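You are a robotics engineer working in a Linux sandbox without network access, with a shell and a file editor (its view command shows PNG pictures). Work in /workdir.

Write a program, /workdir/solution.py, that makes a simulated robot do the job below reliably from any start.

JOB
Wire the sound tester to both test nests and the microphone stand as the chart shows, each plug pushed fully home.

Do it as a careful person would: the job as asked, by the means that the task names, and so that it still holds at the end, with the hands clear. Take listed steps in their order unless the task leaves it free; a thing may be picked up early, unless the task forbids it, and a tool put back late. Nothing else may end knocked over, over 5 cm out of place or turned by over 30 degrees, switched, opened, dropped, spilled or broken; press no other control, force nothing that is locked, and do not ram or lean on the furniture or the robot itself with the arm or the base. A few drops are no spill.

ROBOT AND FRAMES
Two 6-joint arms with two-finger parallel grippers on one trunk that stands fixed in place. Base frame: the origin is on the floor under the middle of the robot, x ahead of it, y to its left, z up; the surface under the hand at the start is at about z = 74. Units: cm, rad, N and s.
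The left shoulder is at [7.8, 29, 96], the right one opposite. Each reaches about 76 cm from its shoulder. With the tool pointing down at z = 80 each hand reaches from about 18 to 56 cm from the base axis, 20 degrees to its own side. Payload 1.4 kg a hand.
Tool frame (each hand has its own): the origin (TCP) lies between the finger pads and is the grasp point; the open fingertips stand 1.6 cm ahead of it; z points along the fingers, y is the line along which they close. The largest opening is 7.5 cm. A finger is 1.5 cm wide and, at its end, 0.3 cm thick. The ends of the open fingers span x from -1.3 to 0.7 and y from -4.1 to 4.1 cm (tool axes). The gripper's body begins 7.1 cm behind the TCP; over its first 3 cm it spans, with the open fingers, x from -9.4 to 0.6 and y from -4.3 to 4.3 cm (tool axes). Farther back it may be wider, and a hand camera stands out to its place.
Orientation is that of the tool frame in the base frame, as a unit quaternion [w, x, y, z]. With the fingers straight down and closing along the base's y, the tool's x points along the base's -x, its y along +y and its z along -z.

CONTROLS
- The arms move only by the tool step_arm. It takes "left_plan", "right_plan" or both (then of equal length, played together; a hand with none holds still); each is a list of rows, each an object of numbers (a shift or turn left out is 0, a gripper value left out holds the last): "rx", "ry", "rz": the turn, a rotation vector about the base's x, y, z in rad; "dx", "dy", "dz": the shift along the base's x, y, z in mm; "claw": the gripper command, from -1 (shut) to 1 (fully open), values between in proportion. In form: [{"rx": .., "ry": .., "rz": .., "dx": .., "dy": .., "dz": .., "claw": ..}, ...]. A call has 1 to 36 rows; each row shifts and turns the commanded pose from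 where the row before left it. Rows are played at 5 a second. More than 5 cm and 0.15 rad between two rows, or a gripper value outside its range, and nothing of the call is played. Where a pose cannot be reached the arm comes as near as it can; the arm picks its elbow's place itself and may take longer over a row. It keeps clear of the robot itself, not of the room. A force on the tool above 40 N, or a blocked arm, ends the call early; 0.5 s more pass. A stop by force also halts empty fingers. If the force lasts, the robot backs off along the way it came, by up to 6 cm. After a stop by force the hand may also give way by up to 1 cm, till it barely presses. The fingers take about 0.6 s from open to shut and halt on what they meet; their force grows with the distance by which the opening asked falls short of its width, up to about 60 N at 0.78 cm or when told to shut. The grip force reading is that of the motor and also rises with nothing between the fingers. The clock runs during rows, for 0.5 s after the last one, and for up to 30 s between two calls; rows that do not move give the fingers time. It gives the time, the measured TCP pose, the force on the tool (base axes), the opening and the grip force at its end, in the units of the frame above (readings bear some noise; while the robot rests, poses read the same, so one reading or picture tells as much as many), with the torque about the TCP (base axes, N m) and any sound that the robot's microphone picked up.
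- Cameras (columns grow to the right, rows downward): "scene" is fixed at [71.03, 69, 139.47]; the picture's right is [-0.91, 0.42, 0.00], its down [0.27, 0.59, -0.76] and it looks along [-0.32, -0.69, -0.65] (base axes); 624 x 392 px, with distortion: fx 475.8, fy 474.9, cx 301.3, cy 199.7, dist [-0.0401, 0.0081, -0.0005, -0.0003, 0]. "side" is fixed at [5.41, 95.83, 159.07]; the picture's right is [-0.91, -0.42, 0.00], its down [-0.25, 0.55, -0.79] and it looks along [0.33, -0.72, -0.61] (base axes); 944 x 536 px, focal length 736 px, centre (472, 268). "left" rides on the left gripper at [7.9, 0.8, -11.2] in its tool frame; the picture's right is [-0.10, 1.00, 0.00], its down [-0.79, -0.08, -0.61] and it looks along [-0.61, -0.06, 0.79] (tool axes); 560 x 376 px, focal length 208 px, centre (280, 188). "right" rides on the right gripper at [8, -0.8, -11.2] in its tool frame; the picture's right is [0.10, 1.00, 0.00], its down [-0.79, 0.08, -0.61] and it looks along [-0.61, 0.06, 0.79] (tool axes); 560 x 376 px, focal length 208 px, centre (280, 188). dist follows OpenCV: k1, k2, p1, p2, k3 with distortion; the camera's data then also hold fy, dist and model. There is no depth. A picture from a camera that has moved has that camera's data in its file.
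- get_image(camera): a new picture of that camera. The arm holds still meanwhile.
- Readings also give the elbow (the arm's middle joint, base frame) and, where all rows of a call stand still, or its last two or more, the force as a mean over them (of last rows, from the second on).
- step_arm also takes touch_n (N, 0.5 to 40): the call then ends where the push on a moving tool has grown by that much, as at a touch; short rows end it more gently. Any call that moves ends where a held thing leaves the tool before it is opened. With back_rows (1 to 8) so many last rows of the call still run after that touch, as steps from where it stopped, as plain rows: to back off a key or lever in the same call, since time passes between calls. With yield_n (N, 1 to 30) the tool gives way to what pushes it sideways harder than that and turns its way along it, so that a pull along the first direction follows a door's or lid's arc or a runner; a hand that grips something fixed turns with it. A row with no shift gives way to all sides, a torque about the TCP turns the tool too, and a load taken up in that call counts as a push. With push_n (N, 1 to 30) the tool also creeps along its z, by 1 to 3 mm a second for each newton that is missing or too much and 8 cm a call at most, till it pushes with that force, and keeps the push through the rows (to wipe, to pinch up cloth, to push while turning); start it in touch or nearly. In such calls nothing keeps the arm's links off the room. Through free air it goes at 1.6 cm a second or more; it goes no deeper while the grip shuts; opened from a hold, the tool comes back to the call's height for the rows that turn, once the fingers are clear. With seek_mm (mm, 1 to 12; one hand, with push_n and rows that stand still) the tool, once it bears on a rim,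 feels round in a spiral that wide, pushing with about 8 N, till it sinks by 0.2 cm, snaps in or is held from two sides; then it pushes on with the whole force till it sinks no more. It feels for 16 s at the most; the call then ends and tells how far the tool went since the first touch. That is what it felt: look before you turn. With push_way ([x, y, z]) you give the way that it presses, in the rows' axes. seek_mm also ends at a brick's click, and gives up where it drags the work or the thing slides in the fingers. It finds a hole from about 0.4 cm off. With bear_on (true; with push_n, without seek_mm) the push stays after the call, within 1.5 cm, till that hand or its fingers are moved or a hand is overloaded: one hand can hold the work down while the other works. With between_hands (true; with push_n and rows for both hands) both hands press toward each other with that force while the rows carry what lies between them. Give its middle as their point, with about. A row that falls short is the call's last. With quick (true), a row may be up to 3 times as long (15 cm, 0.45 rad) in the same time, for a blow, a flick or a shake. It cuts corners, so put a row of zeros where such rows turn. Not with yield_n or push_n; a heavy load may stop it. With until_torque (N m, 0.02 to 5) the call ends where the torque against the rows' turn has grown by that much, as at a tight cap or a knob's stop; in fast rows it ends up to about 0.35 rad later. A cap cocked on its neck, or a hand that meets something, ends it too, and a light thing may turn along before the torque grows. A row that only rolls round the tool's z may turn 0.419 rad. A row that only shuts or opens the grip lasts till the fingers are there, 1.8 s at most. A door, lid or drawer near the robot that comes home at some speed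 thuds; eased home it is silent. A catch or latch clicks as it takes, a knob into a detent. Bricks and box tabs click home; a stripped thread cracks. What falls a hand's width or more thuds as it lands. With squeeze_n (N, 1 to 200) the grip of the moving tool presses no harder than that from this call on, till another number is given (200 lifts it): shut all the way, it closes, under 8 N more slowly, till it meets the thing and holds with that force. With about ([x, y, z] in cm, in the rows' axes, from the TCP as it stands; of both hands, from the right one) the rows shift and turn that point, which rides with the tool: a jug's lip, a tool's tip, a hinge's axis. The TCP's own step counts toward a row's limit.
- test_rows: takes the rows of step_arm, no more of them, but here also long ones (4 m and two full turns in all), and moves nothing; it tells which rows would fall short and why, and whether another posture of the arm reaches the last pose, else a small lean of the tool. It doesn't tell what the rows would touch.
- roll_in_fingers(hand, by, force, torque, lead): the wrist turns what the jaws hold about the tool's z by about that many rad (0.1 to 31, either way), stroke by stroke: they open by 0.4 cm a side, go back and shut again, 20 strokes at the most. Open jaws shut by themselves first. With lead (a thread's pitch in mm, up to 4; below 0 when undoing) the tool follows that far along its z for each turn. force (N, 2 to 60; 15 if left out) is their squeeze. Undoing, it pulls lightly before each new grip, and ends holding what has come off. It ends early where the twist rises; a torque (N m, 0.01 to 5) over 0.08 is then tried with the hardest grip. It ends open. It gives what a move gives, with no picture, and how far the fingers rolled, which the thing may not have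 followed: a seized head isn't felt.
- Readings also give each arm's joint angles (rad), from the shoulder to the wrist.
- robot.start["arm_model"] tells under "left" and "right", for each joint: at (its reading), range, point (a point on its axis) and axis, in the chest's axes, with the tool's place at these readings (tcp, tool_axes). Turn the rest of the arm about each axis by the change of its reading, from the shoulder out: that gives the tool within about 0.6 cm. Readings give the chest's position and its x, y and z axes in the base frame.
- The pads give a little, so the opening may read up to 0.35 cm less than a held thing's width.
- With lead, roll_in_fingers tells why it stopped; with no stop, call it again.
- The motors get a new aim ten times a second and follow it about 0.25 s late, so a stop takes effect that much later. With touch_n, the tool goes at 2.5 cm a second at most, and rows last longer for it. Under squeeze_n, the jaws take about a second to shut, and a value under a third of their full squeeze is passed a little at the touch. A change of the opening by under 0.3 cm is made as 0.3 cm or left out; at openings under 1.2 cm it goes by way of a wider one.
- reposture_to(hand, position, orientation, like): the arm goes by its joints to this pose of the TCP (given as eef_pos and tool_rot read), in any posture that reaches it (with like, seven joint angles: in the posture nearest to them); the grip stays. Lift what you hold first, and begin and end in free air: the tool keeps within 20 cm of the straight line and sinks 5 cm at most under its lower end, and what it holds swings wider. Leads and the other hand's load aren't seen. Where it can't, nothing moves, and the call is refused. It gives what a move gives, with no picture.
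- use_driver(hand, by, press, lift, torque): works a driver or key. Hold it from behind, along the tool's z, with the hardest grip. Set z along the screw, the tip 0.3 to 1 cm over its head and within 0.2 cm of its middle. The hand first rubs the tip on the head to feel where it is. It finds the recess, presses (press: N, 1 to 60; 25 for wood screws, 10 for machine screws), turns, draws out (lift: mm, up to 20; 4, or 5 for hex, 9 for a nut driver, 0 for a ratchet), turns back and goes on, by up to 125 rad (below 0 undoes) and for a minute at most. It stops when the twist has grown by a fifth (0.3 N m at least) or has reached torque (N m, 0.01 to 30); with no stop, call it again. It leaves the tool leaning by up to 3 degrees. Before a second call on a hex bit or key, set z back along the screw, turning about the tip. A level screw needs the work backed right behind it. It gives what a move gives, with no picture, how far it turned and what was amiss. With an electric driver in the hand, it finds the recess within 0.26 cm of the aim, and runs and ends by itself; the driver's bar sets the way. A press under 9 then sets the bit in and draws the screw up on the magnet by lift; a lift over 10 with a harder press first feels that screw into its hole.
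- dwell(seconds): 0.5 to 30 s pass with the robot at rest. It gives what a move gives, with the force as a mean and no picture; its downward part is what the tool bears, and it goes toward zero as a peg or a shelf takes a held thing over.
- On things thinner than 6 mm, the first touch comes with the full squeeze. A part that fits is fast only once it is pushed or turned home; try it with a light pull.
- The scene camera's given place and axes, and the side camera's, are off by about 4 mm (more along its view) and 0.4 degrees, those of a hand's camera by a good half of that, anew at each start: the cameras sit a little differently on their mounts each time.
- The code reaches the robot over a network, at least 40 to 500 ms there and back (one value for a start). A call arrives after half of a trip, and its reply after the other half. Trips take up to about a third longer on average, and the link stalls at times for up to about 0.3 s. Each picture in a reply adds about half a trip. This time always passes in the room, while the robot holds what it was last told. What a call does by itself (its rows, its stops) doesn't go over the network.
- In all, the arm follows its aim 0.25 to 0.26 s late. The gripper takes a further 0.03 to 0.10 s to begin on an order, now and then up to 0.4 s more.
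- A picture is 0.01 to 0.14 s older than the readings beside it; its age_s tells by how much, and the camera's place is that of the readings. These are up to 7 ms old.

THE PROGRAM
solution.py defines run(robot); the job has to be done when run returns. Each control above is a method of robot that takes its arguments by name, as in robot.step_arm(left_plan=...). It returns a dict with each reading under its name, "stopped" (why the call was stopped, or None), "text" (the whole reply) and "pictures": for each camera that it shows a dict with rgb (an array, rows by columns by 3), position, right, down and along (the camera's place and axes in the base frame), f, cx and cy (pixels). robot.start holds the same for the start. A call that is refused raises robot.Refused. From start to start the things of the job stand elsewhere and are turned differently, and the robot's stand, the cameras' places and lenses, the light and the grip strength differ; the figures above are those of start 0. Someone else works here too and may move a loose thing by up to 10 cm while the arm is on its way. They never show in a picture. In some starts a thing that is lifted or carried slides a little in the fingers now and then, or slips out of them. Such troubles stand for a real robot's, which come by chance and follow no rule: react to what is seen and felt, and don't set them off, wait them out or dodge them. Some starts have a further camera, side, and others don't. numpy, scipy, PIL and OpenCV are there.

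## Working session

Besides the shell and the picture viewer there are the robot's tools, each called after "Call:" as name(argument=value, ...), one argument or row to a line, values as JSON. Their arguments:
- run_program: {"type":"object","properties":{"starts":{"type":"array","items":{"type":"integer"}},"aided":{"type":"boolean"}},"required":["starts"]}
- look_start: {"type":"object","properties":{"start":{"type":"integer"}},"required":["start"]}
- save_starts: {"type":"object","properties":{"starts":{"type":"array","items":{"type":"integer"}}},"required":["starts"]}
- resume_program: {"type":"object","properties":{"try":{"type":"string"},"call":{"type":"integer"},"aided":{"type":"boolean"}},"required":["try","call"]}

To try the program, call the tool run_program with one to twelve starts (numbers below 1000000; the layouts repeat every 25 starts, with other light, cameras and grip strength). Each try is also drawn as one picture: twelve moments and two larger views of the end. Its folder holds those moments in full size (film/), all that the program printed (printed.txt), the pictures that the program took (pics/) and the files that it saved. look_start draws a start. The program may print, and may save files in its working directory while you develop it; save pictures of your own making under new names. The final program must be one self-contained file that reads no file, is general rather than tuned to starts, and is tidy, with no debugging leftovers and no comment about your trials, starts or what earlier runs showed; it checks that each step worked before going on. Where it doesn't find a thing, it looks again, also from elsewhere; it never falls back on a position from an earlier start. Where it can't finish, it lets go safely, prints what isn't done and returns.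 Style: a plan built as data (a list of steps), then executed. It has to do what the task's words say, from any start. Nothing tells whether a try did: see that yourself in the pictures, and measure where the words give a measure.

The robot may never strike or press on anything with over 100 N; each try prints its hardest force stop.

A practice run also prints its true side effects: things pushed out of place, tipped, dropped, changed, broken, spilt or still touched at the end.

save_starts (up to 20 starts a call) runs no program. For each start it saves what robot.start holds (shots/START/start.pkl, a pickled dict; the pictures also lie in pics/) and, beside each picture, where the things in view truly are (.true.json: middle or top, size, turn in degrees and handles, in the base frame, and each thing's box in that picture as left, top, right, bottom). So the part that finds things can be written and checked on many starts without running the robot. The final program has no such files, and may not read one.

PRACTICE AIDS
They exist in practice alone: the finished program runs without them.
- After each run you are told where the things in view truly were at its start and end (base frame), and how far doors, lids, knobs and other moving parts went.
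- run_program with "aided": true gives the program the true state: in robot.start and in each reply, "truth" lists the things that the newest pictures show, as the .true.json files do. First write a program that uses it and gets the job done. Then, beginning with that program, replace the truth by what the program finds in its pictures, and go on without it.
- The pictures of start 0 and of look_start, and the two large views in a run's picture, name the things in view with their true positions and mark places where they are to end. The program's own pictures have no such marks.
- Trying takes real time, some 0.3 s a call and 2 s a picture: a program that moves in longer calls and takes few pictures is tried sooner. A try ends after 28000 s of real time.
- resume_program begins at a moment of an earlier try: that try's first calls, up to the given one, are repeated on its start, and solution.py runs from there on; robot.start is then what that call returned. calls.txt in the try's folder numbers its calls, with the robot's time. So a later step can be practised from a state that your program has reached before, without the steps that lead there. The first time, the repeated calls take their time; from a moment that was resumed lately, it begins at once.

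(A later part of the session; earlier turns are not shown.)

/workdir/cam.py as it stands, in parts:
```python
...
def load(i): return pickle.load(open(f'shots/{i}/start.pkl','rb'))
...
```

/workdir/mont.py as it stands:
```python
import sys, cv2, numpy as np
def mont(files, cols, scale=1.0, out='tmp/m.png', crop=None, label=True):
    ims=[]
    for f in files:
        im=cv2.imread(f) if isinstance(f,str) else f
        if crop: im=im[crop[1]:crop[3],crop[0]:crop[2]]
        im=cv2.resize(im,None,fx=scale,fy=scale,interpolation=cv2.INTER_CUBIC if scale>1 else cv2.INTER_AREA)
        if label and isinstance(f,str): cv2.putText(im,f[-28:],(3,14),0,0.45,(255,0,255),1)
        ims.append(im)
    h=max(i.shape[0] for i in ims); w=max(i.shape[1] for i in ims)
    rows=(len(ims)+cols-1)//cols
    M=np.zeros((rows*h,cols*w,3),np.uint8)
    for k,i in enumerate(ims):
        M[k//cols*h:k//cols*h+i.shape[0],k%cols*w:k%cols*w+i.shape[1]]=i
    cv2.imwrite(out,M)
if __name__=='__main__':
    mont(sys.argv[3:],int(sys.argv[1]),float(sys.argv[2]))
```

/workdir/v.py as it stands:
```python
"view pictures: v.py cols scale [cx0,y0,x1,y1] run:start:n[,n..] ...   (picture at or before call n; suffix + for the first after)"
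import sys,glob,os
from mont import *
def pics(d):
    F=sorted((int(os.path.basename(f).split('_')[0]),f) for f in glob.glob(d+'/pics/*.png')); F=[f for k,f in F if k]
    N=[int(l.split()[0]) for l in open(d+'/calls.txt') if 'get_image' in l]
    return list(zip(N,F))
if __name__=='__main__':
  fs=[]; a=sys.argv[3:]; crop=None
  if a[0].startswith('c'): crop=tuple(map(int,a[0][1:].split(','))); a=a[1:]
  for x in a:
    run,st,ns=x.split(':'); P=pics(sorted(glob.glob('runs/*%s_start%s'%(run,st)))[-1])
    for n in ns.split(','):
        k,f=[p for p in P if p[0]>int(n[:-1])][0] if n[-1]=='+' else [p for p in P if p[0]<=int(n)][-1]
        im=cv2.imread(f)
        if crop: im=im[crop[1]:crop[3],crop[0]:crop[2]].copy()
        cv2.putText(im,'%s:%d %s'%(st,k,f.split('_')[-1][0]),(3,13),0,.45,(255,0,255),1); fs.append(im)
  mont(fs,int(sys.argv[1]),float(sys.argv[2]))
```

Call:
run_program(
  starts=[202,204,206,208,210,212,213,214,216,217,221,223],
  aided=true,
)

```text
start 202: the program ran to its end; ended at 1373 s after 704 calls; force stops 0; side effects: none; picture: runs/023_start202/film.png
truly, at the start (base frame, cm): red lead middle [40.2, 43.0, 74.3]; red plug middle [29.1, 41.4, 74.6], turned -68.0 degrees; red plug middle [31.0, 36.6, 74.6], turned -68.0 degrees; white lead middle [36.4, 23.3, 74.3]; white plug middle [25.5, 24.1, 74.6], turned -81.0 degrees; white plug middle [26.3, 19.0, 74.6], turned -81.0 degrees; white lead middle [41.0, 8.3, 74.3]; white plug middle [30.9, 13.5, 74.6], turned -104.0 degrees; white plug middle [29.6, 8.5, 74.6], turned -104.0 degrees; red lead middle [36.0, -3.4, 74.3]; red plug middle [26.5, 1.7, 74.6], turned -104.0 degrees; red plug middle [25.3, -3.3, 74.6], turned -104.0 degrees; yellow lead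 middle [47.6, -12.0, 74.3]; yellow plug middle [41.1, -10.5, 74.7], turned -105.0 degrees; yellow plug middle [39.7, -15.5, 74.7], turned -105.0 degrees; test speaker middle [63.8, -6.0, 80.6], turned -90.0 degrees
truly, at the end (base frame, cm): red lead middle [51.7, 33.0, 80.0]; red plug middle [53.0, 35.4, 79.7], turned -72.0 degrees; red plug middle [53.0, 25.0, 80.4], turned 39.0 degrees; white lead middle [58.0, 30.1, 84.7]; white plug middle [53.0, 40.6, 79.5], turned -123.0 degrees; white plug middle [53.0, 20.5, 80.1], turned -110.0 degrees; white lead middle [53.6, 3.6, 82.5]; white plug middle [53.0, 16.0, 80.1], turned -119.0 degrees; white plug middle [53.0, -8.6, 79.5], turned -16.0 degrees; red lead middle [53.7, 5.4, 83.4]; red plug middle [53.1, 11.5, 80.3], turned -174.0 degrees; red plug middle [53.0, -3.4, 79.7], turned -52.0 degrees; yellow lead middle [53.3, -7.4, 85.9]; yellow plug middle [53.0, 7.0, 79.3], turned -69.0 degrees; yellow plug middle [53.0, -18.2, 78.7], turned -66.0 degrees; test speaker middle [63.8, 38.0, 80.6], turned -90.0 degrees
All leads are plugged in.

start 204: the program ran to its end; ended at 1002 s after 531 calls; force stops 0; side effects: none; picture: runs/023_start204/film.png
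truly, at the start (base frame, cm): red lead middle [34.8, 27.1, 74.3]; red plug middle [23.7, 27.7, 74.6], turned -80.0 degrees; red plug middle [24.6, 22.6, 74.6], turned -80.0 degrees; white lead middle [37.3, 3.5, 74.3]; white plug middle [27.1, 7.5, 74.6], turned -98.0 degrees; white plug middle [26.4, 2.3, 74.6], turned -98.0 degrees; white lead middle [40.4, -2.4, 74.5]; white plug middle [35.3, -4.0, 74.6], turned -125.0 degrees; white plug middle [32.4, -8.2, 74.6], turned -124.0 degrees; red lead middle [33.5, -8.8, 74.5]; red plug middle [22.7, -7.0, 74.6], turned -79.0 degrees; red plug middle [23.6, -12.1, 74.6], turned -79.0 degrees; yellow lead middle [35.8, -20.6, 74.3]; yellow plug middle [24.1, -24.4, 74.7], turned -60.0 degrees; yellow plug middle [26.7, -28.9, 74.7], turned -60.0 degrees; test speaker middle [58.8, -21.0, 80.6], turned -90.0 degrees
truly, at the end (base frame, cm): red lead middle [47.1, 17.7, 80.4]; red plug middle [48.0, 20.4, 79.7], turned -93.0 degrees; red plug middle [48.1, 10.0, 80.4], turned 19.0 degrees; white lead middle [47.9, 13.9, 82.0]; white plug middle [48.0, 25.6, 79.5], turned 166.0 degrees; white plug middle [48.0, 5.5, 80.1], turned -129.0 degrees; white lead middle [47.4, -9.3, 81.9]; white plug middle [48.0, 1.0, 80.1], turned -131.0 degrees; white plug middle [48.1, -23.6, 79.5], turned -91.0 degrees; red lead middle [52.6, -12.3, 85.6]; red plug middle [48.0, -3.5, 80.3], turned -50.0 degrees; red plug middle [48.0, -18.4, 79.7], turned -30.0 degrees; yellow lead middle [51.6, -20.3, 87.2]; yellow plug middle [48.0, -8.0, 79.3], turned -89.0 degrees; yellow plug middle [48.0, -33.2, 78.7], turned -103.0 degrees; test speaker middle [58.8, 23.0, 80.6], turned -90.0 degrees
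All leads are plugged in.

start 206: the program ran to its end; ended at 1110 s after 557 calls; force stops 0; side effects: none; picture: runs/023_start206/film.png
truly, at the start (base frame, cm): red lead middle [35.4, 16.7, 74.3]; red plug middle [24.3, 16.0, 74.6], turned -73.0 degrees; red plug middle [25.8, 11.0, 74.6], turned -73.0 degrees; white lead middle [46.0, 1.4, 74.9]; white plug middle [38.2, 4.7, 74.6], turned -108.0 degrees; white plug middle [36.7, -0.3, 74.6], turned -108.0 degrees; white lead middle [37.2, 4.5, 74.3]; white plug middle [25.9, 3.7, 74.6], turned -73.0 degrees; white plug middle [27.5, -1.3, 74.6], turned -73.0 degrees; red lead middle [45.2, -18.6, 74.3]; red plug middle [35.1, -17.2, 74.6], turned -65.0 degrees; red plug middle [37.3, -21.8, 74.6], turned -65.0 degrees; yellow lead middle [43.4, -34.7, 74.3]; yellow plug middle [32.1, -36.3, 74.7], turned -81.0 degrees; yellow plug middle [32.9, -41.4, 74.7], turned -81.0 degrees; test speaker middle [63.8, -26.0, 80.6], turned -90.0 degrees
truly, at the end (base frame, cm): red lead middle [58.3, 10.1, 87.6]; red plug middle [53.0, 15.4, 79.7], turned -101.0 degrees; red plug middle [53.0, 5.0, 80.3], turned -37.0 degrees; white lead middle [52.2, 6.7, 82.9]; white plug middle [53.0, 20.6, 79.5], turned 14.0 degrees; white plug middle [53.0, 0.5, 80.1], turned -114.0 degrees; white lead middle [52.5, -13.2, 82.1]; white plug middle [53.0, -4.0, 80.1], turned -66.0 degrees; white plug middle [53.0, -28.5, 79.5], turned 40.0 degrees; red lead middle [52.6, -18.9, 82.3]; red plug middle [53.1, -8.5, 80.3], turned -129.0 degrees; red plug middle [53.0, -23.4, 79.7], turned -92.0 degrees; yellow lead middle [57.4, -25.9, 86.1]; yellow plug middle [53.0, -13.0, 79.3], turned -79.0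 degrees; yellow plug middle [53.0, -38.2, 78.7], turned -108.0 degrees
All leads are plugged in.

start 208: the program ran to its end; ended at 915 s after 559 calls; force stops 0; side effects: none; picture: runs/023_start208/film.png
truly, at the start (base frame, cm): red lead middle [47.3, 18.1, 76.1]; red plug middle [41.0, 26.4, 74.6], turned -128.0 degrees; red plug middle [37.9, 22.4, 74.6], turned -128.0 degrees; white lead middle [37.9, 11.6, 74.3]; white plug middle [27.0, 11.7, 74.6], turned -77.0 degrees; white plug middle [28.2, 6.7, 74.6], turned -77.0 degrees; white lead middle [45.2, -3.9, 74.2]; white plug middle [35.3, -2.2, 74.6], turned -88.0 degrees; white plug middle [35.5, -7.4, 74.6], turned -88.0 degrees; red lead middle [42.3, -16.3, 74.3]; red plug middle [32.3, -12.3, 74.6], turned -98.0 degrees; red plug middle [31.6, -17.4, 74.6], turned -98.0 degrees; yellow lead middle [44.4, -29.1, 74.3]; yellow plug middle [34.1, -33.4, 74.7], turned -69.0 degrees; yellow plug middle [35.9, -38.2, 74.7], turned -69.0 degrees; test speaker middle [63.8, 23.0, 80.6], turned -90.0 degrees
truly, at the end (base frame, cm): red lead middle [50.8, 14.2, 90.0]; red plug middle [53.0, 20.4, 79.8], turned -92.0 degrees; red plug middle [53.0, 10.0, 80.4], turned -69.0 degrees; white lead middle [53.3, 12.8, 82.9]; white plug middle [53.0, 5.5, 80.1], turned -109.0 degrees; white plug middle [53.0, 25.6, 79.5], turned 76.0 degrees; white lead middle [53.2, -9.7, 82.6]; white plug middle [53.0, 1.0, 80.1], turned -113.0 degrees; white plug middle [53.0, -23.6, 79.5], turned -55.0 degrees; red lead middle [53.6, -13.3, 82.5]; red plug middle [53.1, -3.5, 80.4], turned -178.0 degrees; red plug middle [53.0, -18.4, 79.7], turned -88.0 degrees; yellow lead middle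 [57.9, -20.5, 85.4]; yellow plug middle [53.0, -8.0, 79.3], turned -75.0 degrees; yellow plug middle [53.0, -33.2, 78.7], turned -102.0 degrees; test speaker middle [63.8, 23.0, 80.6], turned -90.0 degrees
All leads are plugged in.

start 210: the program ran to its end; ended at 1232 s after 603 calls; force stops 0; side effects: none; picture: runs/023_start210/film.png
truly, at the start (base frame, cm): red lead middle [42.9, 34.8, 74.2]; red plug middle [32.3, 39.1, 74.6], turned -90.0 degrees; red plug middle [32.3, 33.9, 74.6], turned -90.0 degrees; white lead middle [45.2, 21.9, 74.3]; white plug middle [36.8, 25.2, 74.6], turned -110.0 degrees; white plug middle [35.0, 20.4, 74.6], turned -110.0 degrees; white lead middle [47.2, 10.8, 74.4]; white plug middle [41.7, 13.9, 74.6], turned -116.0 degrees; white plug middle [39.4, 9.3, 74.6], turned -116.0 degrees; red lead middle [39.5, 3.3, 74.3]; red plug middle [28.8, 6.2, 74.6], turned -76.0 degrees; red plug middle [30.1, 1.1, 74.6], turned -76.0 degrees; yellow lead middle [47.4, -13.6, 74.3]; yellow plug middle [40.0, -16.4, 74.7], turned -79.0 degrees; yellow plug middle [41.0, -21.4, 74.7], turned -79.0 degrees; test speaker middle [63.8, 38.0, 80.6], turned -90.0 degrees
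truly, at the end (base frame, cm): red lead middle [53.7, 33.0, 82.4]; red plug middle [53.0, 35.4, 79.7], turned -74.0 degrees; red plug middle [53.0, 25.0, 80.3], turned 39.0 degrees; white lead middle [52.9, 29.7, 82.3]; white plug middle [53.0, 40.6, 79.5], turned -88.0 degrees; white plug middle [53.0, 20.5, 80.1], turned -112.0 degrees; white lead middle [51.9, 4.0, 84.1]; white plug middle [53.0, -8.5, 79.5], turned -59.0 degrees; white plug middle [53.0, 16.0, 80.1], turned -94.0 degrees; red lead middle [53.4, 2.8, 82.2]; red plug middle [53.1, 11.5, 80.3], turned -159.0 degrees; red plug middle [53.0, -3.4, 79.7], turned -66.0 degrees; yellow lead middle [52.8, -6.8, 87.3]; yellow plug middle [53.0, 7.0, 79.3], turned -105.0 degrees; yellow plug middle [53.0, -18.2, 78.7], turned -85.0 degrees; test speaker middle [63.8, 38.0, 80.6], turned -90.0 degrees
All leads are plugged in.

start 212: the program ran to its end; ended at 1240 s after 702 calls; force stops 0; side effects: none; picture: runs/023_start212/film.png
truly, at the start (base frame, cm): red lead middle [46.3, 34.5, 74.2]; red plug middle [39.7, 39.9, 74.6], turned -116.0 degrees; red plug middle [37.5, 35.2, 74.6], turned -116.0 degrees; white lead middle [44.9, 21.0, 74.4]; white plug middle [35.5, 25.2, 74.6], turned -98.0 degrees; white plug middle [34.8, 20.1, 74.6], turned -98.0 degrees; white lead middle [37.9, 19.8, 74.3]; white plug middle [26.6, 20.8, 74.6], turned -82.0 degrees; white plug middle [27.3, 15.6, 74.6], turned -82.0 degrees; red lead middle [37.1, -3.9, 74.4]; red plug middle [29.7, 3.8, 74.6], turned -123.0 degrees; red plug middle [27.0, -0.4, 74.6], turned -120.0 degrees; yellow lead middle [42.1, -11.5, 74.4]; yellow plug middle [30.8, -12.3, 74.7], turned -68.0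 degrees; yellow plug middle [30.7, -17.7, 74.7], turned -75.0 degrees; test speaker middle [63.8, 38.0, 80.6], turned -90.0 degrees
truly, at the end (base frame, cm): red lead middle [54.4, 32.4, 87.7]; red plug middle [53.0, 35.4, 79.7], turned -92.0 degrees; red plug middle [53.0, 25.0, 80.3], turned -50.0 degrees; white lead middle [53.1, 27.3, 82.3]; white plug middle [53.0, 40.6, 79.5], turned 167.0 degrees; white plug middle [53.0, 20.5, 80.1], turned -111.0 degrees; white lead middle [51.8, 6.0, 82.2]; white plug middle [53.0, 16.0, 80.1], turned -92.0 degrees; white plug middle [53.0, -8.6, 79.5], turned 67.0 degrees; red lead middle [54.0, 3.4, 84.9]; red plug middle [53.0, 11.5, 80.4], turned 116.0 degrees; red plug middle [53.0, -3.4, 79.7], turned 128.0 degrees; yellow lead middle [56.7, -6.5, 84.1]; yellow plug middle [53.0, 7.0, 79.3], turned -142.0 degrees; yellow plug middle [53.0, -18.2, 78.7], turned -69.0 degrees; test speaker middle [63.8, 38.0, 80.6], turned -90.0 degrees
red lead: the plug isn't where it was
red lead: the plug isn't where it was
red lead: the plug isn't where it was
All leads are plugged in.

start 213: the program ran to its end; ended at 1791 s after 973 calls; force stops 1, the hardest at 40 N; side effects: none; picture: runs/023_start213/film.png
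truly, at the start (base frame, cm): red lead middle [40.3, 31.6, 74.3]; red plug middle [33.3, 40.4, 74.6], turned -100.0 degrees; red plug middle [32.3, 35.4, 74.6], turned -100.0 degrees; white lead middle [36.9, 14.7, 74.3]; white plug middle [26.3, 18.6, 74.6], turned -97.0 degrees; white plug middle [26.3, 13.5, 74.6], turned -98.0 degrees; white lead middle [33.2, 8.2, 74.4]; white plug middle [21.8, 7.1, 74.6], turned -72.0 degrees; white plug middle [23.5, 2.2, 74.6], turned -71.0 degrees; red lead middle [33.5, -13.6, 74.3]; red plug middle [24.7, -7.5, 74.6], turned -111.0 degrees; red plug middle [22.8, -12.3, 74.6], turned -111.0 degrees; yellow lead middle [39.6, -25.1, 74.3]; yellow plug middle [28.7, -22.2, 74.7], turned -92.0 degrees; yellow plug middle [28.5, -27.4, 74.7], turned -92.0 degrees; test speaker middle [58.8, 33.0, 80.6], turned -90.0 degrees
truly, at the end (base frame, cm): red lead middle [52.1, 23.3, 83.2]; red plug middle [48.0, 30.4, 79.7], turned -79.0 degrees; red plug middle [48.0, 20.0, 80.3], turned -75.0 degrees; white lead middle [47.7, 21.2, 83.2]; white plug middle [48.0, 15.5, 80.1], turned 95.0 degrees; white plug middle [48.0, 35.6, 79.5], turned 108.0 degrees; white lead middle [48.0, 1.8, 82.9]; white plug middle [48.0, 11.0, 80.1], turned -126.0 degrees; white plug middle [48.0, -13.5, 79.5], turned -60.0 degrees; red lead middle [47.3, -4.9, 82.0]; red plug middle [48.0, 6.5, 80.4], turned 90.0 degrees; red plug middle [47.9, -8.4, 79.7], turned -125.0 degrees; yellow lead middle [48.9, -11.8, 81.2]; yellow plug middle [48.0, 2.0, 79.3], turned -84.0 degrees; yellow plug middle [48.0, -23.2, 78.7], turned -91.0 degrees; test speaker middle [58.8, 33.0, 80.6], turned -90.0 degrees
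red lead: the plug doesn't snap in
white lead: the plug won't tilt in the fingers
white lead: stopped in row 5 (left hand): the force on the tool passed its limit at 40 N (the readings are from after the stop); the commanded pose is now the measured one
All leads are plugged in.

start 214: the program ran to its end; ended at 2719 s after 1491 calls; force stops 1, the hardest at 40 N; side effects: none; picture: runs/023_start214/film.png
truly, at the start (base frame, cm): red lead middle [46.1, 31.3, 74.3]; red plug middle [38.2, 37.3, 74.6], turned -67.0 degrees; red plug middle [40.2, 32.5, 74.6], turned -67.0 degrees; white lead middle [37.5, 14.0, 74.3]; white plug middle [29.3, 21.4, 74.6], turned -118.0 degrees; white plug middle [26.9, 16.8, 74.6], turned -118.0 degrees; white lead middle [48.5, 7.8, 77.9]; white plug middle [38.7, 10.6, 74.6], turned -70.0 degrees; white plug middle [40.5, 5.7, 74.6], turned -70.0 degrees; red lead middle [37.0, -2.0, 74.3]; red plug middle [28.2, 4.2, 74.6], turned -111.0 degrees; red plug middle [26.4, -0.6, 74.6], turned -111.0 degrees; yellow lead middle [39.5, -14.0, 74.3]; yellow plug middle [27.7, -11.1, 74.7], turned -92.0 degrees; yellow plug middle [27.5, -16.3, 74.7], turned -92.0 degrees; test speaker middle [63.8, -11.0, 80.6], turned -90.0 degrees
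truly, at the end (base frame, cm): red lead middle [54.4, 20.9, 83.4]; red plug middle [53.0, 30.4, 79.7], turned -81.0 degrees; red plug middle [53.0, 20.1, 80.4], turned -110.0 degrees; white lead middle [51.8, 23.5, 81.0]; white plug middle [53.0, 35.6, 79.5], turned 142.0 degrees; white plug middle [53.0, 15.5, 80.1], turned -110.0 degrees; white lead middle [51.3, -0.3, 80.6]; white plug middle [53.0, -13.6, 79.5], turned -85.0 degrees; white plug middle [53.0, 11.0, 80.1], turned -127.0 degrees; red lead middle [38.3, 2.3, 76.3]; red plug middle [31.6, 2.2, 74.6], turned 167.0 degrees; red plug middle [52.9, 4.7, 79.4], turned 75.0 degrees; yellow lead middle [52.5, -10.4, 86.5]; yellow plug middle [53.0, -23.2, 78.7], turned -71.0 degrees; yellow plug middle [53.0, 2.0, 79.3], turned 80.0 degrees
red lead: the plug doesn't snap in
red lead: the plug doesn't snap in
red lead: something holds the hand back
red lead: the plug doesn't snap in
red lead: the plug isn't where it was
red lead: the plug isn't where it was
red lead: the plug isn't where it was
red lead: the plug isn't where it was
red lead: the plug isn't where it was
red lead: the plug isn't where it was
red lead: the plug isn't where it was
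red lead: the plug isn't where it was
red lead: the plug isn't where it was
red lead: the plug isn't where it was
red lead: something holds the hand back
left arm: something holds the hand back
red lead: something holds the hand back
left arm: something holds the hand back
red lead: something holds the hand back
left arm: something holds the hand back
left arm: something holds the hand back
red lead: something holds the hand back
left arm: something holds the hand back
left arm: stopped in row 5 (left hand): the force on the tool passed its limit at 40 N (the readings are from after the stop); the commanded pose is now the measured one
red lead: something holds the hand back
left arm: something holds the hand back
left arm: something holds the hand back
red lead: something holds the hand back
left arm: something holds the hand back
red lead: something holds the hand back
left arm: something holds the hand back
left arm: something holds the hand back
Not done: join tester POWER 2 to nest 2 POWER

start 216: the program ran to its end; ended at 943 s after 554 calls; force stops 0; side effects: none; picture: runs/023_start216/film.png
truly, at the start (base frame, cm): red lead middle [43.6, 33.9, 74.2]; red plug middle [32.7, 36.3, 74.6], turned -75.0 degrees; red plug middle [34.1, 31.3, 74.6], turned -75.0 degrees; white lead middle [45.4, 21.7, 74.3]; white plug middle [35.8, 22.7, 74.6], turned -82.0 degrees; white plug middle [36.5, 17.6, 74.6], turned -82.0 degrees; white lead middle [36.6, 10.1, 74.3]; white plug middle [25.5, 12.8, 74.6], turned -91.0 degrees; white plug middle [25.5, 7.7, 74.6], turned -91.0 degrees; red lead middle [39.4, -6.2, 74.3]; red plug middle [31.3, 0.8, 74.6], turned -117.0 degrees; red plug middle [29.0, -3.8, 74.6], turned -117.0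 degrees; yellow lead middle [47.3, -12.9, 74.4]; yellow plug middle [40.9, -16.1, 74.7], turned -95.0 degrees; yellow plug middle [40.4, -21.2, 74.7], turned -95.0 degrees; test speaker middle [63.8, -6.0, 80.6], turned -90.0 degrees
truly, at the end (base frame, cm): red lead middle [53.6, 32.9, 82.1]; red plug middle [53.0, 35.4, 79.7], turned -74.0 degrees; red plug middle [53.1, 25.0, 80.3], turned 57.0 degrees; white lead middle [53.4, 28.5, 87.8]; white plug middle [53.0, 40.6, 79.5], turned -87.0 degrees; white plug middle [53.0, 20.5, 80.1], turned -111.0 degrees; white lead middle [52.8, 3.5, 82.4]; white plug middle [53.0, 16.0, 80.1], turned -111.0 degrees; white plug middle [53.0, -8.6, 79.5], turned -2.0 degrees; red lead middle [55.1, 1.6, 83.5]; red plug middle [53.0, 11.4, 80.4], turned 112.0 degrees; red plug middle [53.0, -3.4, 79.7], turned -74.0 degrees; yellow lead middle [51.1, -5.7, 88.3]; yellow plug middle [53.0, 7.0, 79.3], turned -104.0 degrees; yellow plug middle [53.0, -18.2, 78.7], turned -85.0 degrees; test speaker middle [63.8, 38.0, 80.6], turned -90.0 degrees
red lead: something holds the hand back
red lead: something holds the hand back
All leads are plugged in.

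start 217: the program ran to its end; ended at 1085 s after 607 calls; force stops 0; side effects: none; picture: runs/023_start217/film.png
truly, at the start (base frame, cm): red lead middle [41.8, 19.8, 74.2]; red plug middle [33.2, 22.7, 74.6], turned -69.0 degrees; red plug middle [35.0, 17.9, 74.6], turned -69.0 degrees; white lead middle [41.3, 5.8, 74.3]; white plug middle [34.7, 8.6, 74.6], turned -110.0 degrees; white plug middle [32.9, 3.8, 74.6], turned -110.0 degrees; white lead middle [29.2, 4.3, 74.3]; white plug middle [21.0, 10.4, 74.6], turned -64.0 degrees; white plug middle [23.2, 5.7, 74.6], turned -64.0 degrees; red lead middle [39.7, -14.7, 74.3]; red plug middle [29.5, -13.6, 74.6], turned -79.0 degrees; red plug middle [30.5, -18.7, 74.6], turned -79.0 degrees; yellow lead middle [42.4, -42.4, 74.1]; yellow plug middle [34.4, -33.2, 74.7], turned -128.0 degrees; yellow plug middle [31.3, -37.3, 74.7], turned -128.0 degrees; test speaker middle [58.8, 23.0, 80.6], turned -90.0 degrees
truly, at the end (base frame, cm): red lead middle [46.7, 12.8, 84.2]; red plug middle [48.0, 10.0, 80.3], turned -159.0 degrees; red plug middle [48.0, 20.4, 79.7], turned -112.0 degrees; white lead middle [48.8, -10.4, 87.2]; white plug middle [48.0, 1.0, 80.1], turned -119.0 degrees; white plug middle [48.0, -23.6, 79.5], turned -17.0 degrees; white lead middle [45.3, 14.5, 81.0]; white plug middle [48.0, 5.5, 80.1], turned -119.0 degrees; white plug middle [48.0, 25.6, 79.5], turned -105.0 degrees; red lead middle [50.6, -11.7, 88.9]; red plug middle [48.0, -3.5, 80.3], turned -85.0 degrees; red plug middle [48.0, -18.4, 79.7], turned -80.0 degrees; yellow lead middle [48.4, -22.1, 81.2]; yellow plug middle [48.0, -8.0, 79.3], turned -108.0 degrees; yellow plug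 middle [48.0, -33.2, 78.7], turned -85.0 degrees; test speaker middle [58.8, 23.0, 80.6], turned -90.0 degrees
white lead: the plug doesn't snap in
All leads are plugged in.

start 221: the program ran to its end; ended at 970 s after 559 calls; force stops 0; side effects: none; picture: runs/023_start221/film.png
truly, at the start (base frame, cm): red lead middle [37.4, 37.6, 74.3]; red plug middle [26.3, 37.3, 74.6], turned -75.0 degrees; red plug middle [27.6, 32.3, 74.6], turned -75.0 degrees; white lead middle [39.9, 13.2, 74.3]; white plug middle [29.5, 14.7, 74.6], turned -65.0 degrees; white plug middle [31.7, 10.0, 74.6], turned -65.0 degrees; white lead middle [38.8, 0.5, 74.2]; white plug middle [30.3, 4.4, 74.6], turned -121.0 degrees; white plug middle [27.6, 0.0, 74.6], turned -121.0 degrees; red lead middle [32.2, -11.7, 74.3]; red plug middle [21.6, -9.8, 74.6], turned -86.0 degrees; red plug middle [22.0, -15.0, 74.6], turned -86.0 degrees; yellow lead middle [42.5, -22.8, 74.3]; yellow plug middle [36.9, -21.7, 74.7], turned -116.0 degrees; yellow plug middle [34.6, -26.4, 74.7], turned -116.0 degrees; test speaker middle [58.8, 28.0, 80.6], turned -90.0 degrees
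truly, at the end (base frame, cm): red lead middle [47.0, 23.1, 80.6]; red plug middle [48.0, 25.4, 79.7], turned -86.0 degrees; red plug middle [48.1, 15.0, 80.4], turned 25.0 degrees; white lead middle [46.7, 18.0, 83.9]; white plug middle [48.0, 30.6, 79.5], turned -169.0 degrees; white plug middle [48.0, 10.5, 80.1], turned -129.0 degrees; white lead middle [47.5, -3.9, 82.0]; white plug middle [48.0, 6.0, 80.1], turned -119.0 degrees; white plug middle [48.0, -18.6, 79.5], turned -12.0 degrees; red lead middle [47.3, -4.8, 83.9]; red plug middle [48.0, 1.5, 80.4], turned 171.0 degrees; red plug middle [48.0, -13.4, 79.7], turned -58.0 degrees; yellow lead middle [47.8, -16.5, 87.5]; yellow plug middle [48.0, -3.0, 79.3], turned -30.0 degrees; yellow plug middle [48.0, -28.2, 78.7], turned -97.0 degrees; test speaker middle [58.8, 28.0, 80.6], turned -90.0 degrees
All leads are plugged in.

start 223: the program ran to its end; ended at 1186 s after 625 calls; force stops 0; side effects: none; picture: runs/023_start223/film.png
truly, at the start (base frame, cm): red lead middle [41.0, 22.0, 74.3]; red plug middle [34.9, 31.3, 74.6], turned -100.0 degrees; red plug middle [34.0, 26.2, 74.6], turned -100.0 degrees; white lead middle [37.7, 2.7, 74.3]; white plug middle [28.6, 8.8, 74.6], turned -110.0 degrees; white plug middle [26.8, 4.0, 74.6], turned -110.0 degrees; white lead middle [33.9, -5.7, 74.3]; white plug middle [23.3, -1.4, 74.6], turned -99.0 degrees; white plug middle [22.5, -6.5, 74.6], turned -99.0 degrees; red lead middle [32.7, -20.2, 74.3]; red plug middle [22.7, -16.3, 74.6], turned -97.0 degrees; red plug middle [22.1, -21.4, 74.6], turned -97.0 degrees; yellow lead middle [37.8, -37.3, 74.3]; yellow plug middle [27.4, -30.9, 74.7], turned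 -110.0 degrees; yellow plug middle [25.6, -35.7, 74.7], turned -110.0 degrees; test speaker middle [58.8, -21.0, 80.6], turned -90.0 degrees
truly, at the end (base frame, cm): red lead middle [49.1, 13.7, 81.4]; red plug middle [48.0, 20.4, 79.7], turned -92.0 degrees; red plug middle [48.0, 10.0, 80.3], turned -106.0 degrees; white lead middle [46.6, 13.6, 81.0]; white plug middle [48.0, 25.6, 79.5], turned 166.0 degrees; white plug middle [48.0, 5.5, 80.1], turned -128.0 degrees; white lead middle [51.6, -11.6, 85.8]; white plug middle [48.0, 1.0, 80.1], turned -112.0 degrees; white plug middle [48.0, -23.6, 79.5], turned -19.0 degrees; red lead middle [49.1, -12.9, 83.5]; red plug middle [48.0, -3.5, 80.3], turned -107.0 degrees; red plug middle [48.0, -18.4, 79.7], turned -68.0 degrees; yellow lead middle [48.1, -22.3, 81.1]; yellow plug middle [48.0, -8.0, 79.3], turned 162.0 degrees; yellow plug middle [48.0, -33.2, 78.7], turned -103.0 degrees; test speaker middle [58.8, 23.0, 80.6], turned -90.0 degrees
All leads are plugged in.
```

```bash
cd /workdir && cp -r src src_023 && python3 att.py 023 | cut -c1-215
```

```text
202 N2P r #141 (-29.1,-19.1,-13) t89 c0.5 o1.08  
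202 N2P r #161 (-26.0,-24.1,1) t90 c-0.1 o1.08 b29g0.1 |sh0.13 e17 x-0.24 t3 pk4 F18 OK 
202 TP1 l #350 (-22.2,18.8,11) t90 c0.1 o1.08 b23g0.2 b23g0.2 |sh0.05 e20 x-0.19 t8 pk4 F18 OK 
202 N2A r-0.3 #485 (-24.7,-7.7,1) t89 c0.2 o1.08  
202 clean 8
204 clean 10
206 N1P l #224 (-30.1,19.6,16) t89 c0.2 o1.04  
206 clean 10
208 clean 10
210 TMIC REL r #70 (-13.6,-32.4,-4) t81>(-16,-24,14) c-0.2 o1.30  
210 N2A REL l0.3 #402 (-8.4,-0.5,-26) t76>(-17,-14,29) c0.1 o1.07  
210 N2A r0.3 #423 (-12.0,-8.7,4) t77 c-0.1 o1.07 b31g0.0 |sh-0.35 e19 x-0.31 t1 pk4 F15 OK 
210 clean 9
212 N2P REL rP #192 (-7.0,-12.0,-9) t68>(-20,-14,-14)  ! isn't where it was
212 N2P REL rP #209 (-7.0,-12.0,-9) t68>(-20,-14,-14)  ! isn't where it was
212 N2P REL rP #226 (-7.0,-12.0,-9) t68>(-20,-14,-14)  ! isn't where it was
212 N2P REL r0.9 #243 (-7.0,-12.0,-9) t68>(-20,-16,29) c-0.1 o1.09  
212 TA2 l #435 (-27.7,4.6,8) t89 c-0.1 o1.09 b34g0.1 |sh0.40 e17 x0.11 t5 pk4 F15 OK 
212 N2A REL l #509 (-23.3,-2.1,0) t89>(-18,-14,29) c-0.1 o1.09  
212 clean 9
213 N2P r #129 (-26.6,-22.8,-20) t89 c-0.1 o1.08 b33g0.0 |sh0.10 e16 x0.06 t1 pk1 F30  ! doesn't snap in
213 TP2   
213 N1A l #609 (-14.5,-0.6,-5) t80 c-0.0 o1.10 b20g0.5 b22g0.4 b22g0.1 b22g0.1 b22g0.1 b22g0.1 b22g0.3 b22g0.4  ! won't tilt in the fingers
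213 N1A l #681 (-20.2,6.3,53) t92 c-0.1 o1.08 b5g0.7 b6g0.6 b20g0.3  STOP 710  5 (left hand):  40 N ;!  5 (left hand):  40 N 
213 TP2   
213 unplugN2P  o1.08  TEXT 811 heard: pop
213 TP2 REL r #874 (-19.6,-21.1,-19) t89>(-17,-14,0) c-0.2 o1.08  
213 TP2 l #892 (-17.0,-13.3,-30) t90 c-0.1 o1.08 b28g0.2 |sh0.18 e14 x0.43 t2 pk4 F15 OK 
213 clean 10
214 TP2 l #128 (-26.2,-6.2,-21) t89 c-0.1 o1.06 b30g0.1 |sh0.30 e15 x0.12 t0 pk1 F30  ! doesn't snap in
214 TP2 l #195 (-24.2,-3.3,-5) t88 c-0.1 o1.05 b29g0.1 |sh0.38 e15 x0.03 t1 pk1 F30  ! doesn't snap in
214 N2P   
214 N2P   
214 unplugTP2  o1.09  TEXT 657 heard: pop
214 TP2 l #680 (-22.8,17.0,21) t78 c-0.1 o1.08 b21g0.8 b22g0.8 b26g0.4 b28g0.3  ! something holds the hand back
214 TP2 l #743 (-18.0,9.3,29) t90 c-0.1 o1.05 b-5g0.1 b-5g0.1 |sh0.10 e13 x-0.68 t31 pk1 F30  ! doesn't snap in
214 TP2 l #824 (-22.6,2.4,52) t90  ! isn't where it was
214 TP2 l-0.3 #850 (-22.7,2.4,53) t90  ! isn't where it was
214 TP2 REL lP #876 (-22.7,2.3,53) t90>(-22,-10,57)  ! isn't where it was
214 TP2 REL l-0.3P #902 (-22.7,2.3,52) t90>(-23,-8,57)  ! isn't where it was
214 TP2 l #928 (-22.7,2.3,52) t90  ! isn't where it was
214 TP2 l-0.3 #954 (-22.7,2.3,53) t90  ! isn't where it was
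214 TP2 REL lP #980 (-22.7,2.3,52) t90>(-23,-8,57)  ! isn't where it was
214 TP2 REL l-0.3P #1006 (-22.7,2.3,52) t90>(-23,-8,57)  ! isn't where it was
214 TP2 l #1032 (-22.7,2.3,52) t90  ! isn't where it was
214 TP2 l-0.3 #1058 (-22.7,2.3,53) t90  ! isn't where it was
214 TP2 l #1084 (-19.6,5.8,-135) t90 c-0.0 o1.05 b-45g0.6 b-62g0.5 b-66g0.7 b-67g0.7 b-75g0.7 b-77g0.7 b-72g0.4 b-72g0.5  ! something holds the hand back;TEXT recover rise something holds the hand b
214 TP2 l #1171 (-17.4,7.8,-135) t90 c-0.0 o1.06 b-46g1.1 b-45g1.1  ! something holds the hand back;TEXT recover back_out something holds the ha
214 TP2 l #1222 (-19.3,6.7,90) t86 c-0.1 o1.06 b-9g0.4 b-8g0.4  ! something holds the hand back;TEXT recover rise something holds the hand b;TEXT recover back_out something holds the ha
214 TP2 REL lP #1275 (-21.5,2.0,71) t90>(-22,-4,71) c0.0 o1.06  
214 TP2 l #1306 (-21.9,-3.7,68) t90 c-0.2 o1.06  ! something holds the hand back;TEXT recover rise something holds the hand b;STOP 1324  5 (left hand):  40 N 
214 TP2 REL lP #1351 (-22.6,-9.4,85) t90>(-23,-2,71) c0.0 o1.06  
214 TP2 l-0.3 #1380 (-22.8,-1.9,70) t90 c-0.0 o1.06  ! something holds the hand back;TEXT recover rise something holds the hand b;TEXT recover back_out something holds the ha
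214 TP2 l-0.3 #1424 (-20.9,-9.9,76) t90 c-0.1 o1.06  ! something holds the hand back;TEXT recover rise something holds the hand b
214 TP2 l #1465 (-21.3,-2.0,58) t90 c-0.1 o1.06  ! something holds the hand back;TEXT recover rise something holds the hand b;TEXT recover back_out something holds the ha
214 clean 9
216 TMIC REL r0.3 #76 (-12.5,-32.0,-11) t88>(-16,-22,-14) c-0.1 o1.30  
216 N2P r #153 (-25.3,-19.3,-26) t90 c-0.1 o1.05 b31g0.0 |sh0.05 e15 x-0.09 t0 pk1 F15 OK ! something holds the hand back;! something holds the hand back
216 clean 9
217 N2A r #381 (-16.2,3.5,-23) t84 c0.2 o1.08 b30g0.2 b31g0.2 |sh0.03 e14 x0.12 t0 pk1 F30  ! doesn't snap in
217 clean 10
221 N2A r #382 (-21.6,-6.8,6) t88 c-0.0 o1.08 b26g0.2 |sh0.10 e15 x-0.22 t5 pk5 F15 OK 
221 clean 9
223 N2A r #396 (-26.6,-7.8,2) t88 c0.3 o1.05  
223 N2A r #414 (-17.0,-16.0,24) t90 c0.1 o1.09 b29g0.1 |sh0.13 e13 x-0.14 t5 pk6 F18 OK 
223 clean 9
```

```bash
cd /workdir && for x in 213:129 214:128 214:195 217:381; do s=${x%:*}; n=${x#*:}; echo $x; sed -n "/roll.*#$n /,/SETBACK/p" runs/023_start$s/out.txt | grep -E "F 6|F 0|push" | sed -E 's/ sh .*\| true/ true/' | tr -s ' ' | tr '\n' ';' | cut -c1-1000; echo; done; python3 - <<'E'
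import pickle,glob,numpy as np
M=[]
for d in glob.glob('runs/023_*'):
    if '214' in d: continue
    m=pickle.load(open(d+'/misses.pkl','rb')); M+=m; 
    x=[(n,round(float(a),1),int(f),fr) for n,a,f,fr in m if a>1.8 or f>12]
    if x: print(d,x)
print(np.histogram([m[1] for m in M],[0,.5,1,1.5,2,2.5,3,99])[0])
E
```

```text
213:129
 F 0 q0.76 seen [-6.39 -0.11 3.57] #157 true-est [0.03 0.01 0.03] tilt 0; F 0 q0.75 seen [-0.29 0.23 1.65] #159 true-est [ 0.06 0. -0.05] tilt 1; F 0 q0.71 seen [-0.03 0.1 0.93] #161 true-est [ 0.08 -0.01 -0.03] tilt 1; F 0 q0.73 seen [-0.09 0.02 0.76] #163 true-est [-0.01 0.02 0.04] tilt 1; F 6 q0.70 seen [-0.07 0. -0.41] #166 true-est [0.06 0. 0.01] tilt 1; push 9 [-0.28 0.04 -0.81] [-0. 0. 10.]; push 12 [-0.43 0.04 -1.08] [-7. -1. 16.]; push 15 [-0.44 -0.11 -1.19] [-5. 1. 15.]; push 18 [-0.49 -0.08 -1.26] [-7. 1. 19.]; push 21 [-0.48 -0.08 -1.31] [-8. 1. 20.]; push 24 [-0.47 -0.08 -1.35] [-9. -0. 22.]; push 27 [-0.49 -0.1 -1.51] [-12. 0. 25.]; push 30 [-0.64 -0.08 -1.87] [-12. 1. 26.]; push -6 [ 0.2 -0.12 -0.47] [-7. 1. -4.]; push -9 [ 0.28 -0.02 -0.35] [-4. 0. -9.]; push -12 [ 0.35 -0.11 -0.22] [ -5. 1. -10.]; push -15 [ 8. -0.1 13.81] [-0. 0. -0.];

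214:128
 F 0 q0.76 seen [-5.94 0.13 2.8 ] #150 true-est [0.11 0.01 0.1 ] tilt 2; F 0 q0.76 seen [ 0.09 -0.14 2.08] #152 true-est [ 0.12 -0. 0.12] tilt 0; F 0 q0.73 seen [-0.1 -0.03 1.02] #154 true-est [0.09 0.03 0.08] tilt 1; F 6 q0.66 seen [-0.12 0.09 -0.31] #157 true-est [ 0.21 -0.05 0.01] tilt 2; push 9 [-0.29 0.04 -0.83] [-5. 0. 14.]; push 12 [-0.41 0.02 -1.01] [-9. -1. 17.]; push 15 [-0.46 -0.02 -1.19] [-6. 0. 17.]; push 18 [-0.51 -0.01 -1.3 ] [-9. -0. 21.]; push 21 [-0.24 -0.01 -1.44] [-8. -0. 19.]; push 24 [-0.17 -0.02 -1.57] [-11. 1. 22.]; push 27 [-0.09 -0.04 -1.78] [-13. 0. 23.]; push 30 [-0.13 -0.03 -2.4 ] [-12. 1. 24.]; push -6 [ 0.72 0.06 -1.12] [-6. 0. -6.]; push -9 [ 0.77 0.02 -1.03] [-7. -0. -8.]; push -12 [ 0.82 0.09 -0.95] [ -7. 0. -10.]; push -15 [ 0.9 0.01 -0.83] [ -6. 1. -15.]; push -18 [ 0.99 0.04 -0.57] [ -3. 1. -20.]; push -21 [ 9.43 0.03 19.98] [-1. 1. -4.];

214:195
 F 0 q0.76 seen [-6.24 0.41 2.92] #218 true-est [-0.01 -0.02 0.09] tilt 2; F 0 q0.76 seen [0.14 0.21 2.15] #220 true-est [ 0.03 -0.01 0.05] tilt 1; F 0 q0.79 seen [ 0.12 -0.17 1.58] #224 true-est [0.07 0.04 0.12] tilt 1; F 0 q0.74 seen [ 0.29 -0.27 1.17] #226 true-est [ 0. -0.04 0.13] tilt 1; F 0 q0.74 seen [ 0.09 -0.06 0.99] #228 true-est [0.04 0.03 0.11] tilt 1; F 0 q0.75 seen [ 0.09 -0.11 0.98] #230 true-est [0.04 0.06 0.12] tilt 1; F 0 q0.73 seen [-0.12 0.13 0.83] #232 true-est [0.03 0.05 0.07] tilt 1; F 6 q0.55 seen [-0.12 0.02 -0.32] #236 true-est [ 0.11 -0.01 0.17] tilt 1; push 9 [-0.21 -0.03 -0.78] [-4. -0. 12.]; push 12 [-0.38 -0.08 -0.98] [-6. -0. 17.]; push 15 [-0.4 -0.08 -1.17] [-2. 0. 15.]; push 18 [-0.43 -0.09 -1.26] [-6. -1. 18.]; push 21 [-0.46 -0.08 -1.28] [-7. 1. 22.]; push 24 [-0.47 -0.08 -1.35] [-9. 1. 24.]; push 27 [-0.38 -0.11 -1.5 ] [-10. 0. 23.]; push 30 [-0.57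 -0.09 -1.96] [-11. 1. 27.]; push -6 [ 0.35 -0.06 -0.44] [-5. -0. -4.]; push -9 [ 0.41 -0.02 -0.34] [ -

217:381
 F 0 q0.65 seen [-6.02 -0.12 3.34] #412 true-est [0.18 0.01 0.06] tilt 1; F 0 q0.63 seen [-0.15 -0.1 1.56] #414 true-est [0.12 0. 0.04] tilt 0; F 0 q0.66 seen [ 0.28 -0.11 1.12] #416 true-est [ 0.15 0.06 -0.02] tilt 1; F 0 q0.64 seen [-0.03 0.15 0.79] #418 true-est [0.14 0.05 0.01] tilt 1; F 0 q0.64 seen [-0.03 0.02 0.79] #420 true-est [ 0.13 -0.03 0.01] tilt 1; F 6 q0.59 seen [-0.25 -0.03 -0.52] #423 true-est [0.21 0.04 0.02] tilt 0; push 9 [-0.46 -0.23 -1.04] [2. 0. 8.]; push 9 [-0.47 -0.09 -1.15] [-1. -0. 11.]; push 12 [-0.57 -0.19 -1.52] [-6. 1. 16.]; push 12 [-0.6 -0.17 -1.55] [-8. 1. 18.]; push 15 [-0.58 -0.17 -1.62] [-6. 2. 16.]; push 18 [-0.52 -0.18 -1.66] [-7. 1. 19.]; push 21 [-0.48 -0.17 -1.74] [-9. 1. 19.]; push 24 [-0.45 -0.21 -1.81] [-13. -0. 22.]; push 27 [-0.43 -0.18 -1.89] [-14. 1. 22.]; push 30 [-0.57 -0.16 -2.28] [-12. 1. 22.]; push -6 [ 0.2 -0.18 -1.13] [-3. 0. -8.]; push -9 [ 0.25 -0.15 -1. ] [ -1. 1. -15.]; push -12 [ 0.32 -0.22 -0.93] [ -2. 1. -16.]; push -15 [ 7

runs/023_start216 [(174, 2.4, 7, False), (200, 5.3, 23, True), (207, 7.5, 30, True)]
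runs/023_start213 [(812, 2.1, 6, False), (813, 1.9, 5, True)]
[2666  608   71    6    2    0    2]
```

```bash
cd /workdir && python3 v.py 4 1.9 c160,60,400,240 023:213:157 023:214:150,218 023:217:412 023:213:159 023:214:152,220 023:217:414 023:213:166 023:214:157,236 023:217:423
```

```text
(no output)
```

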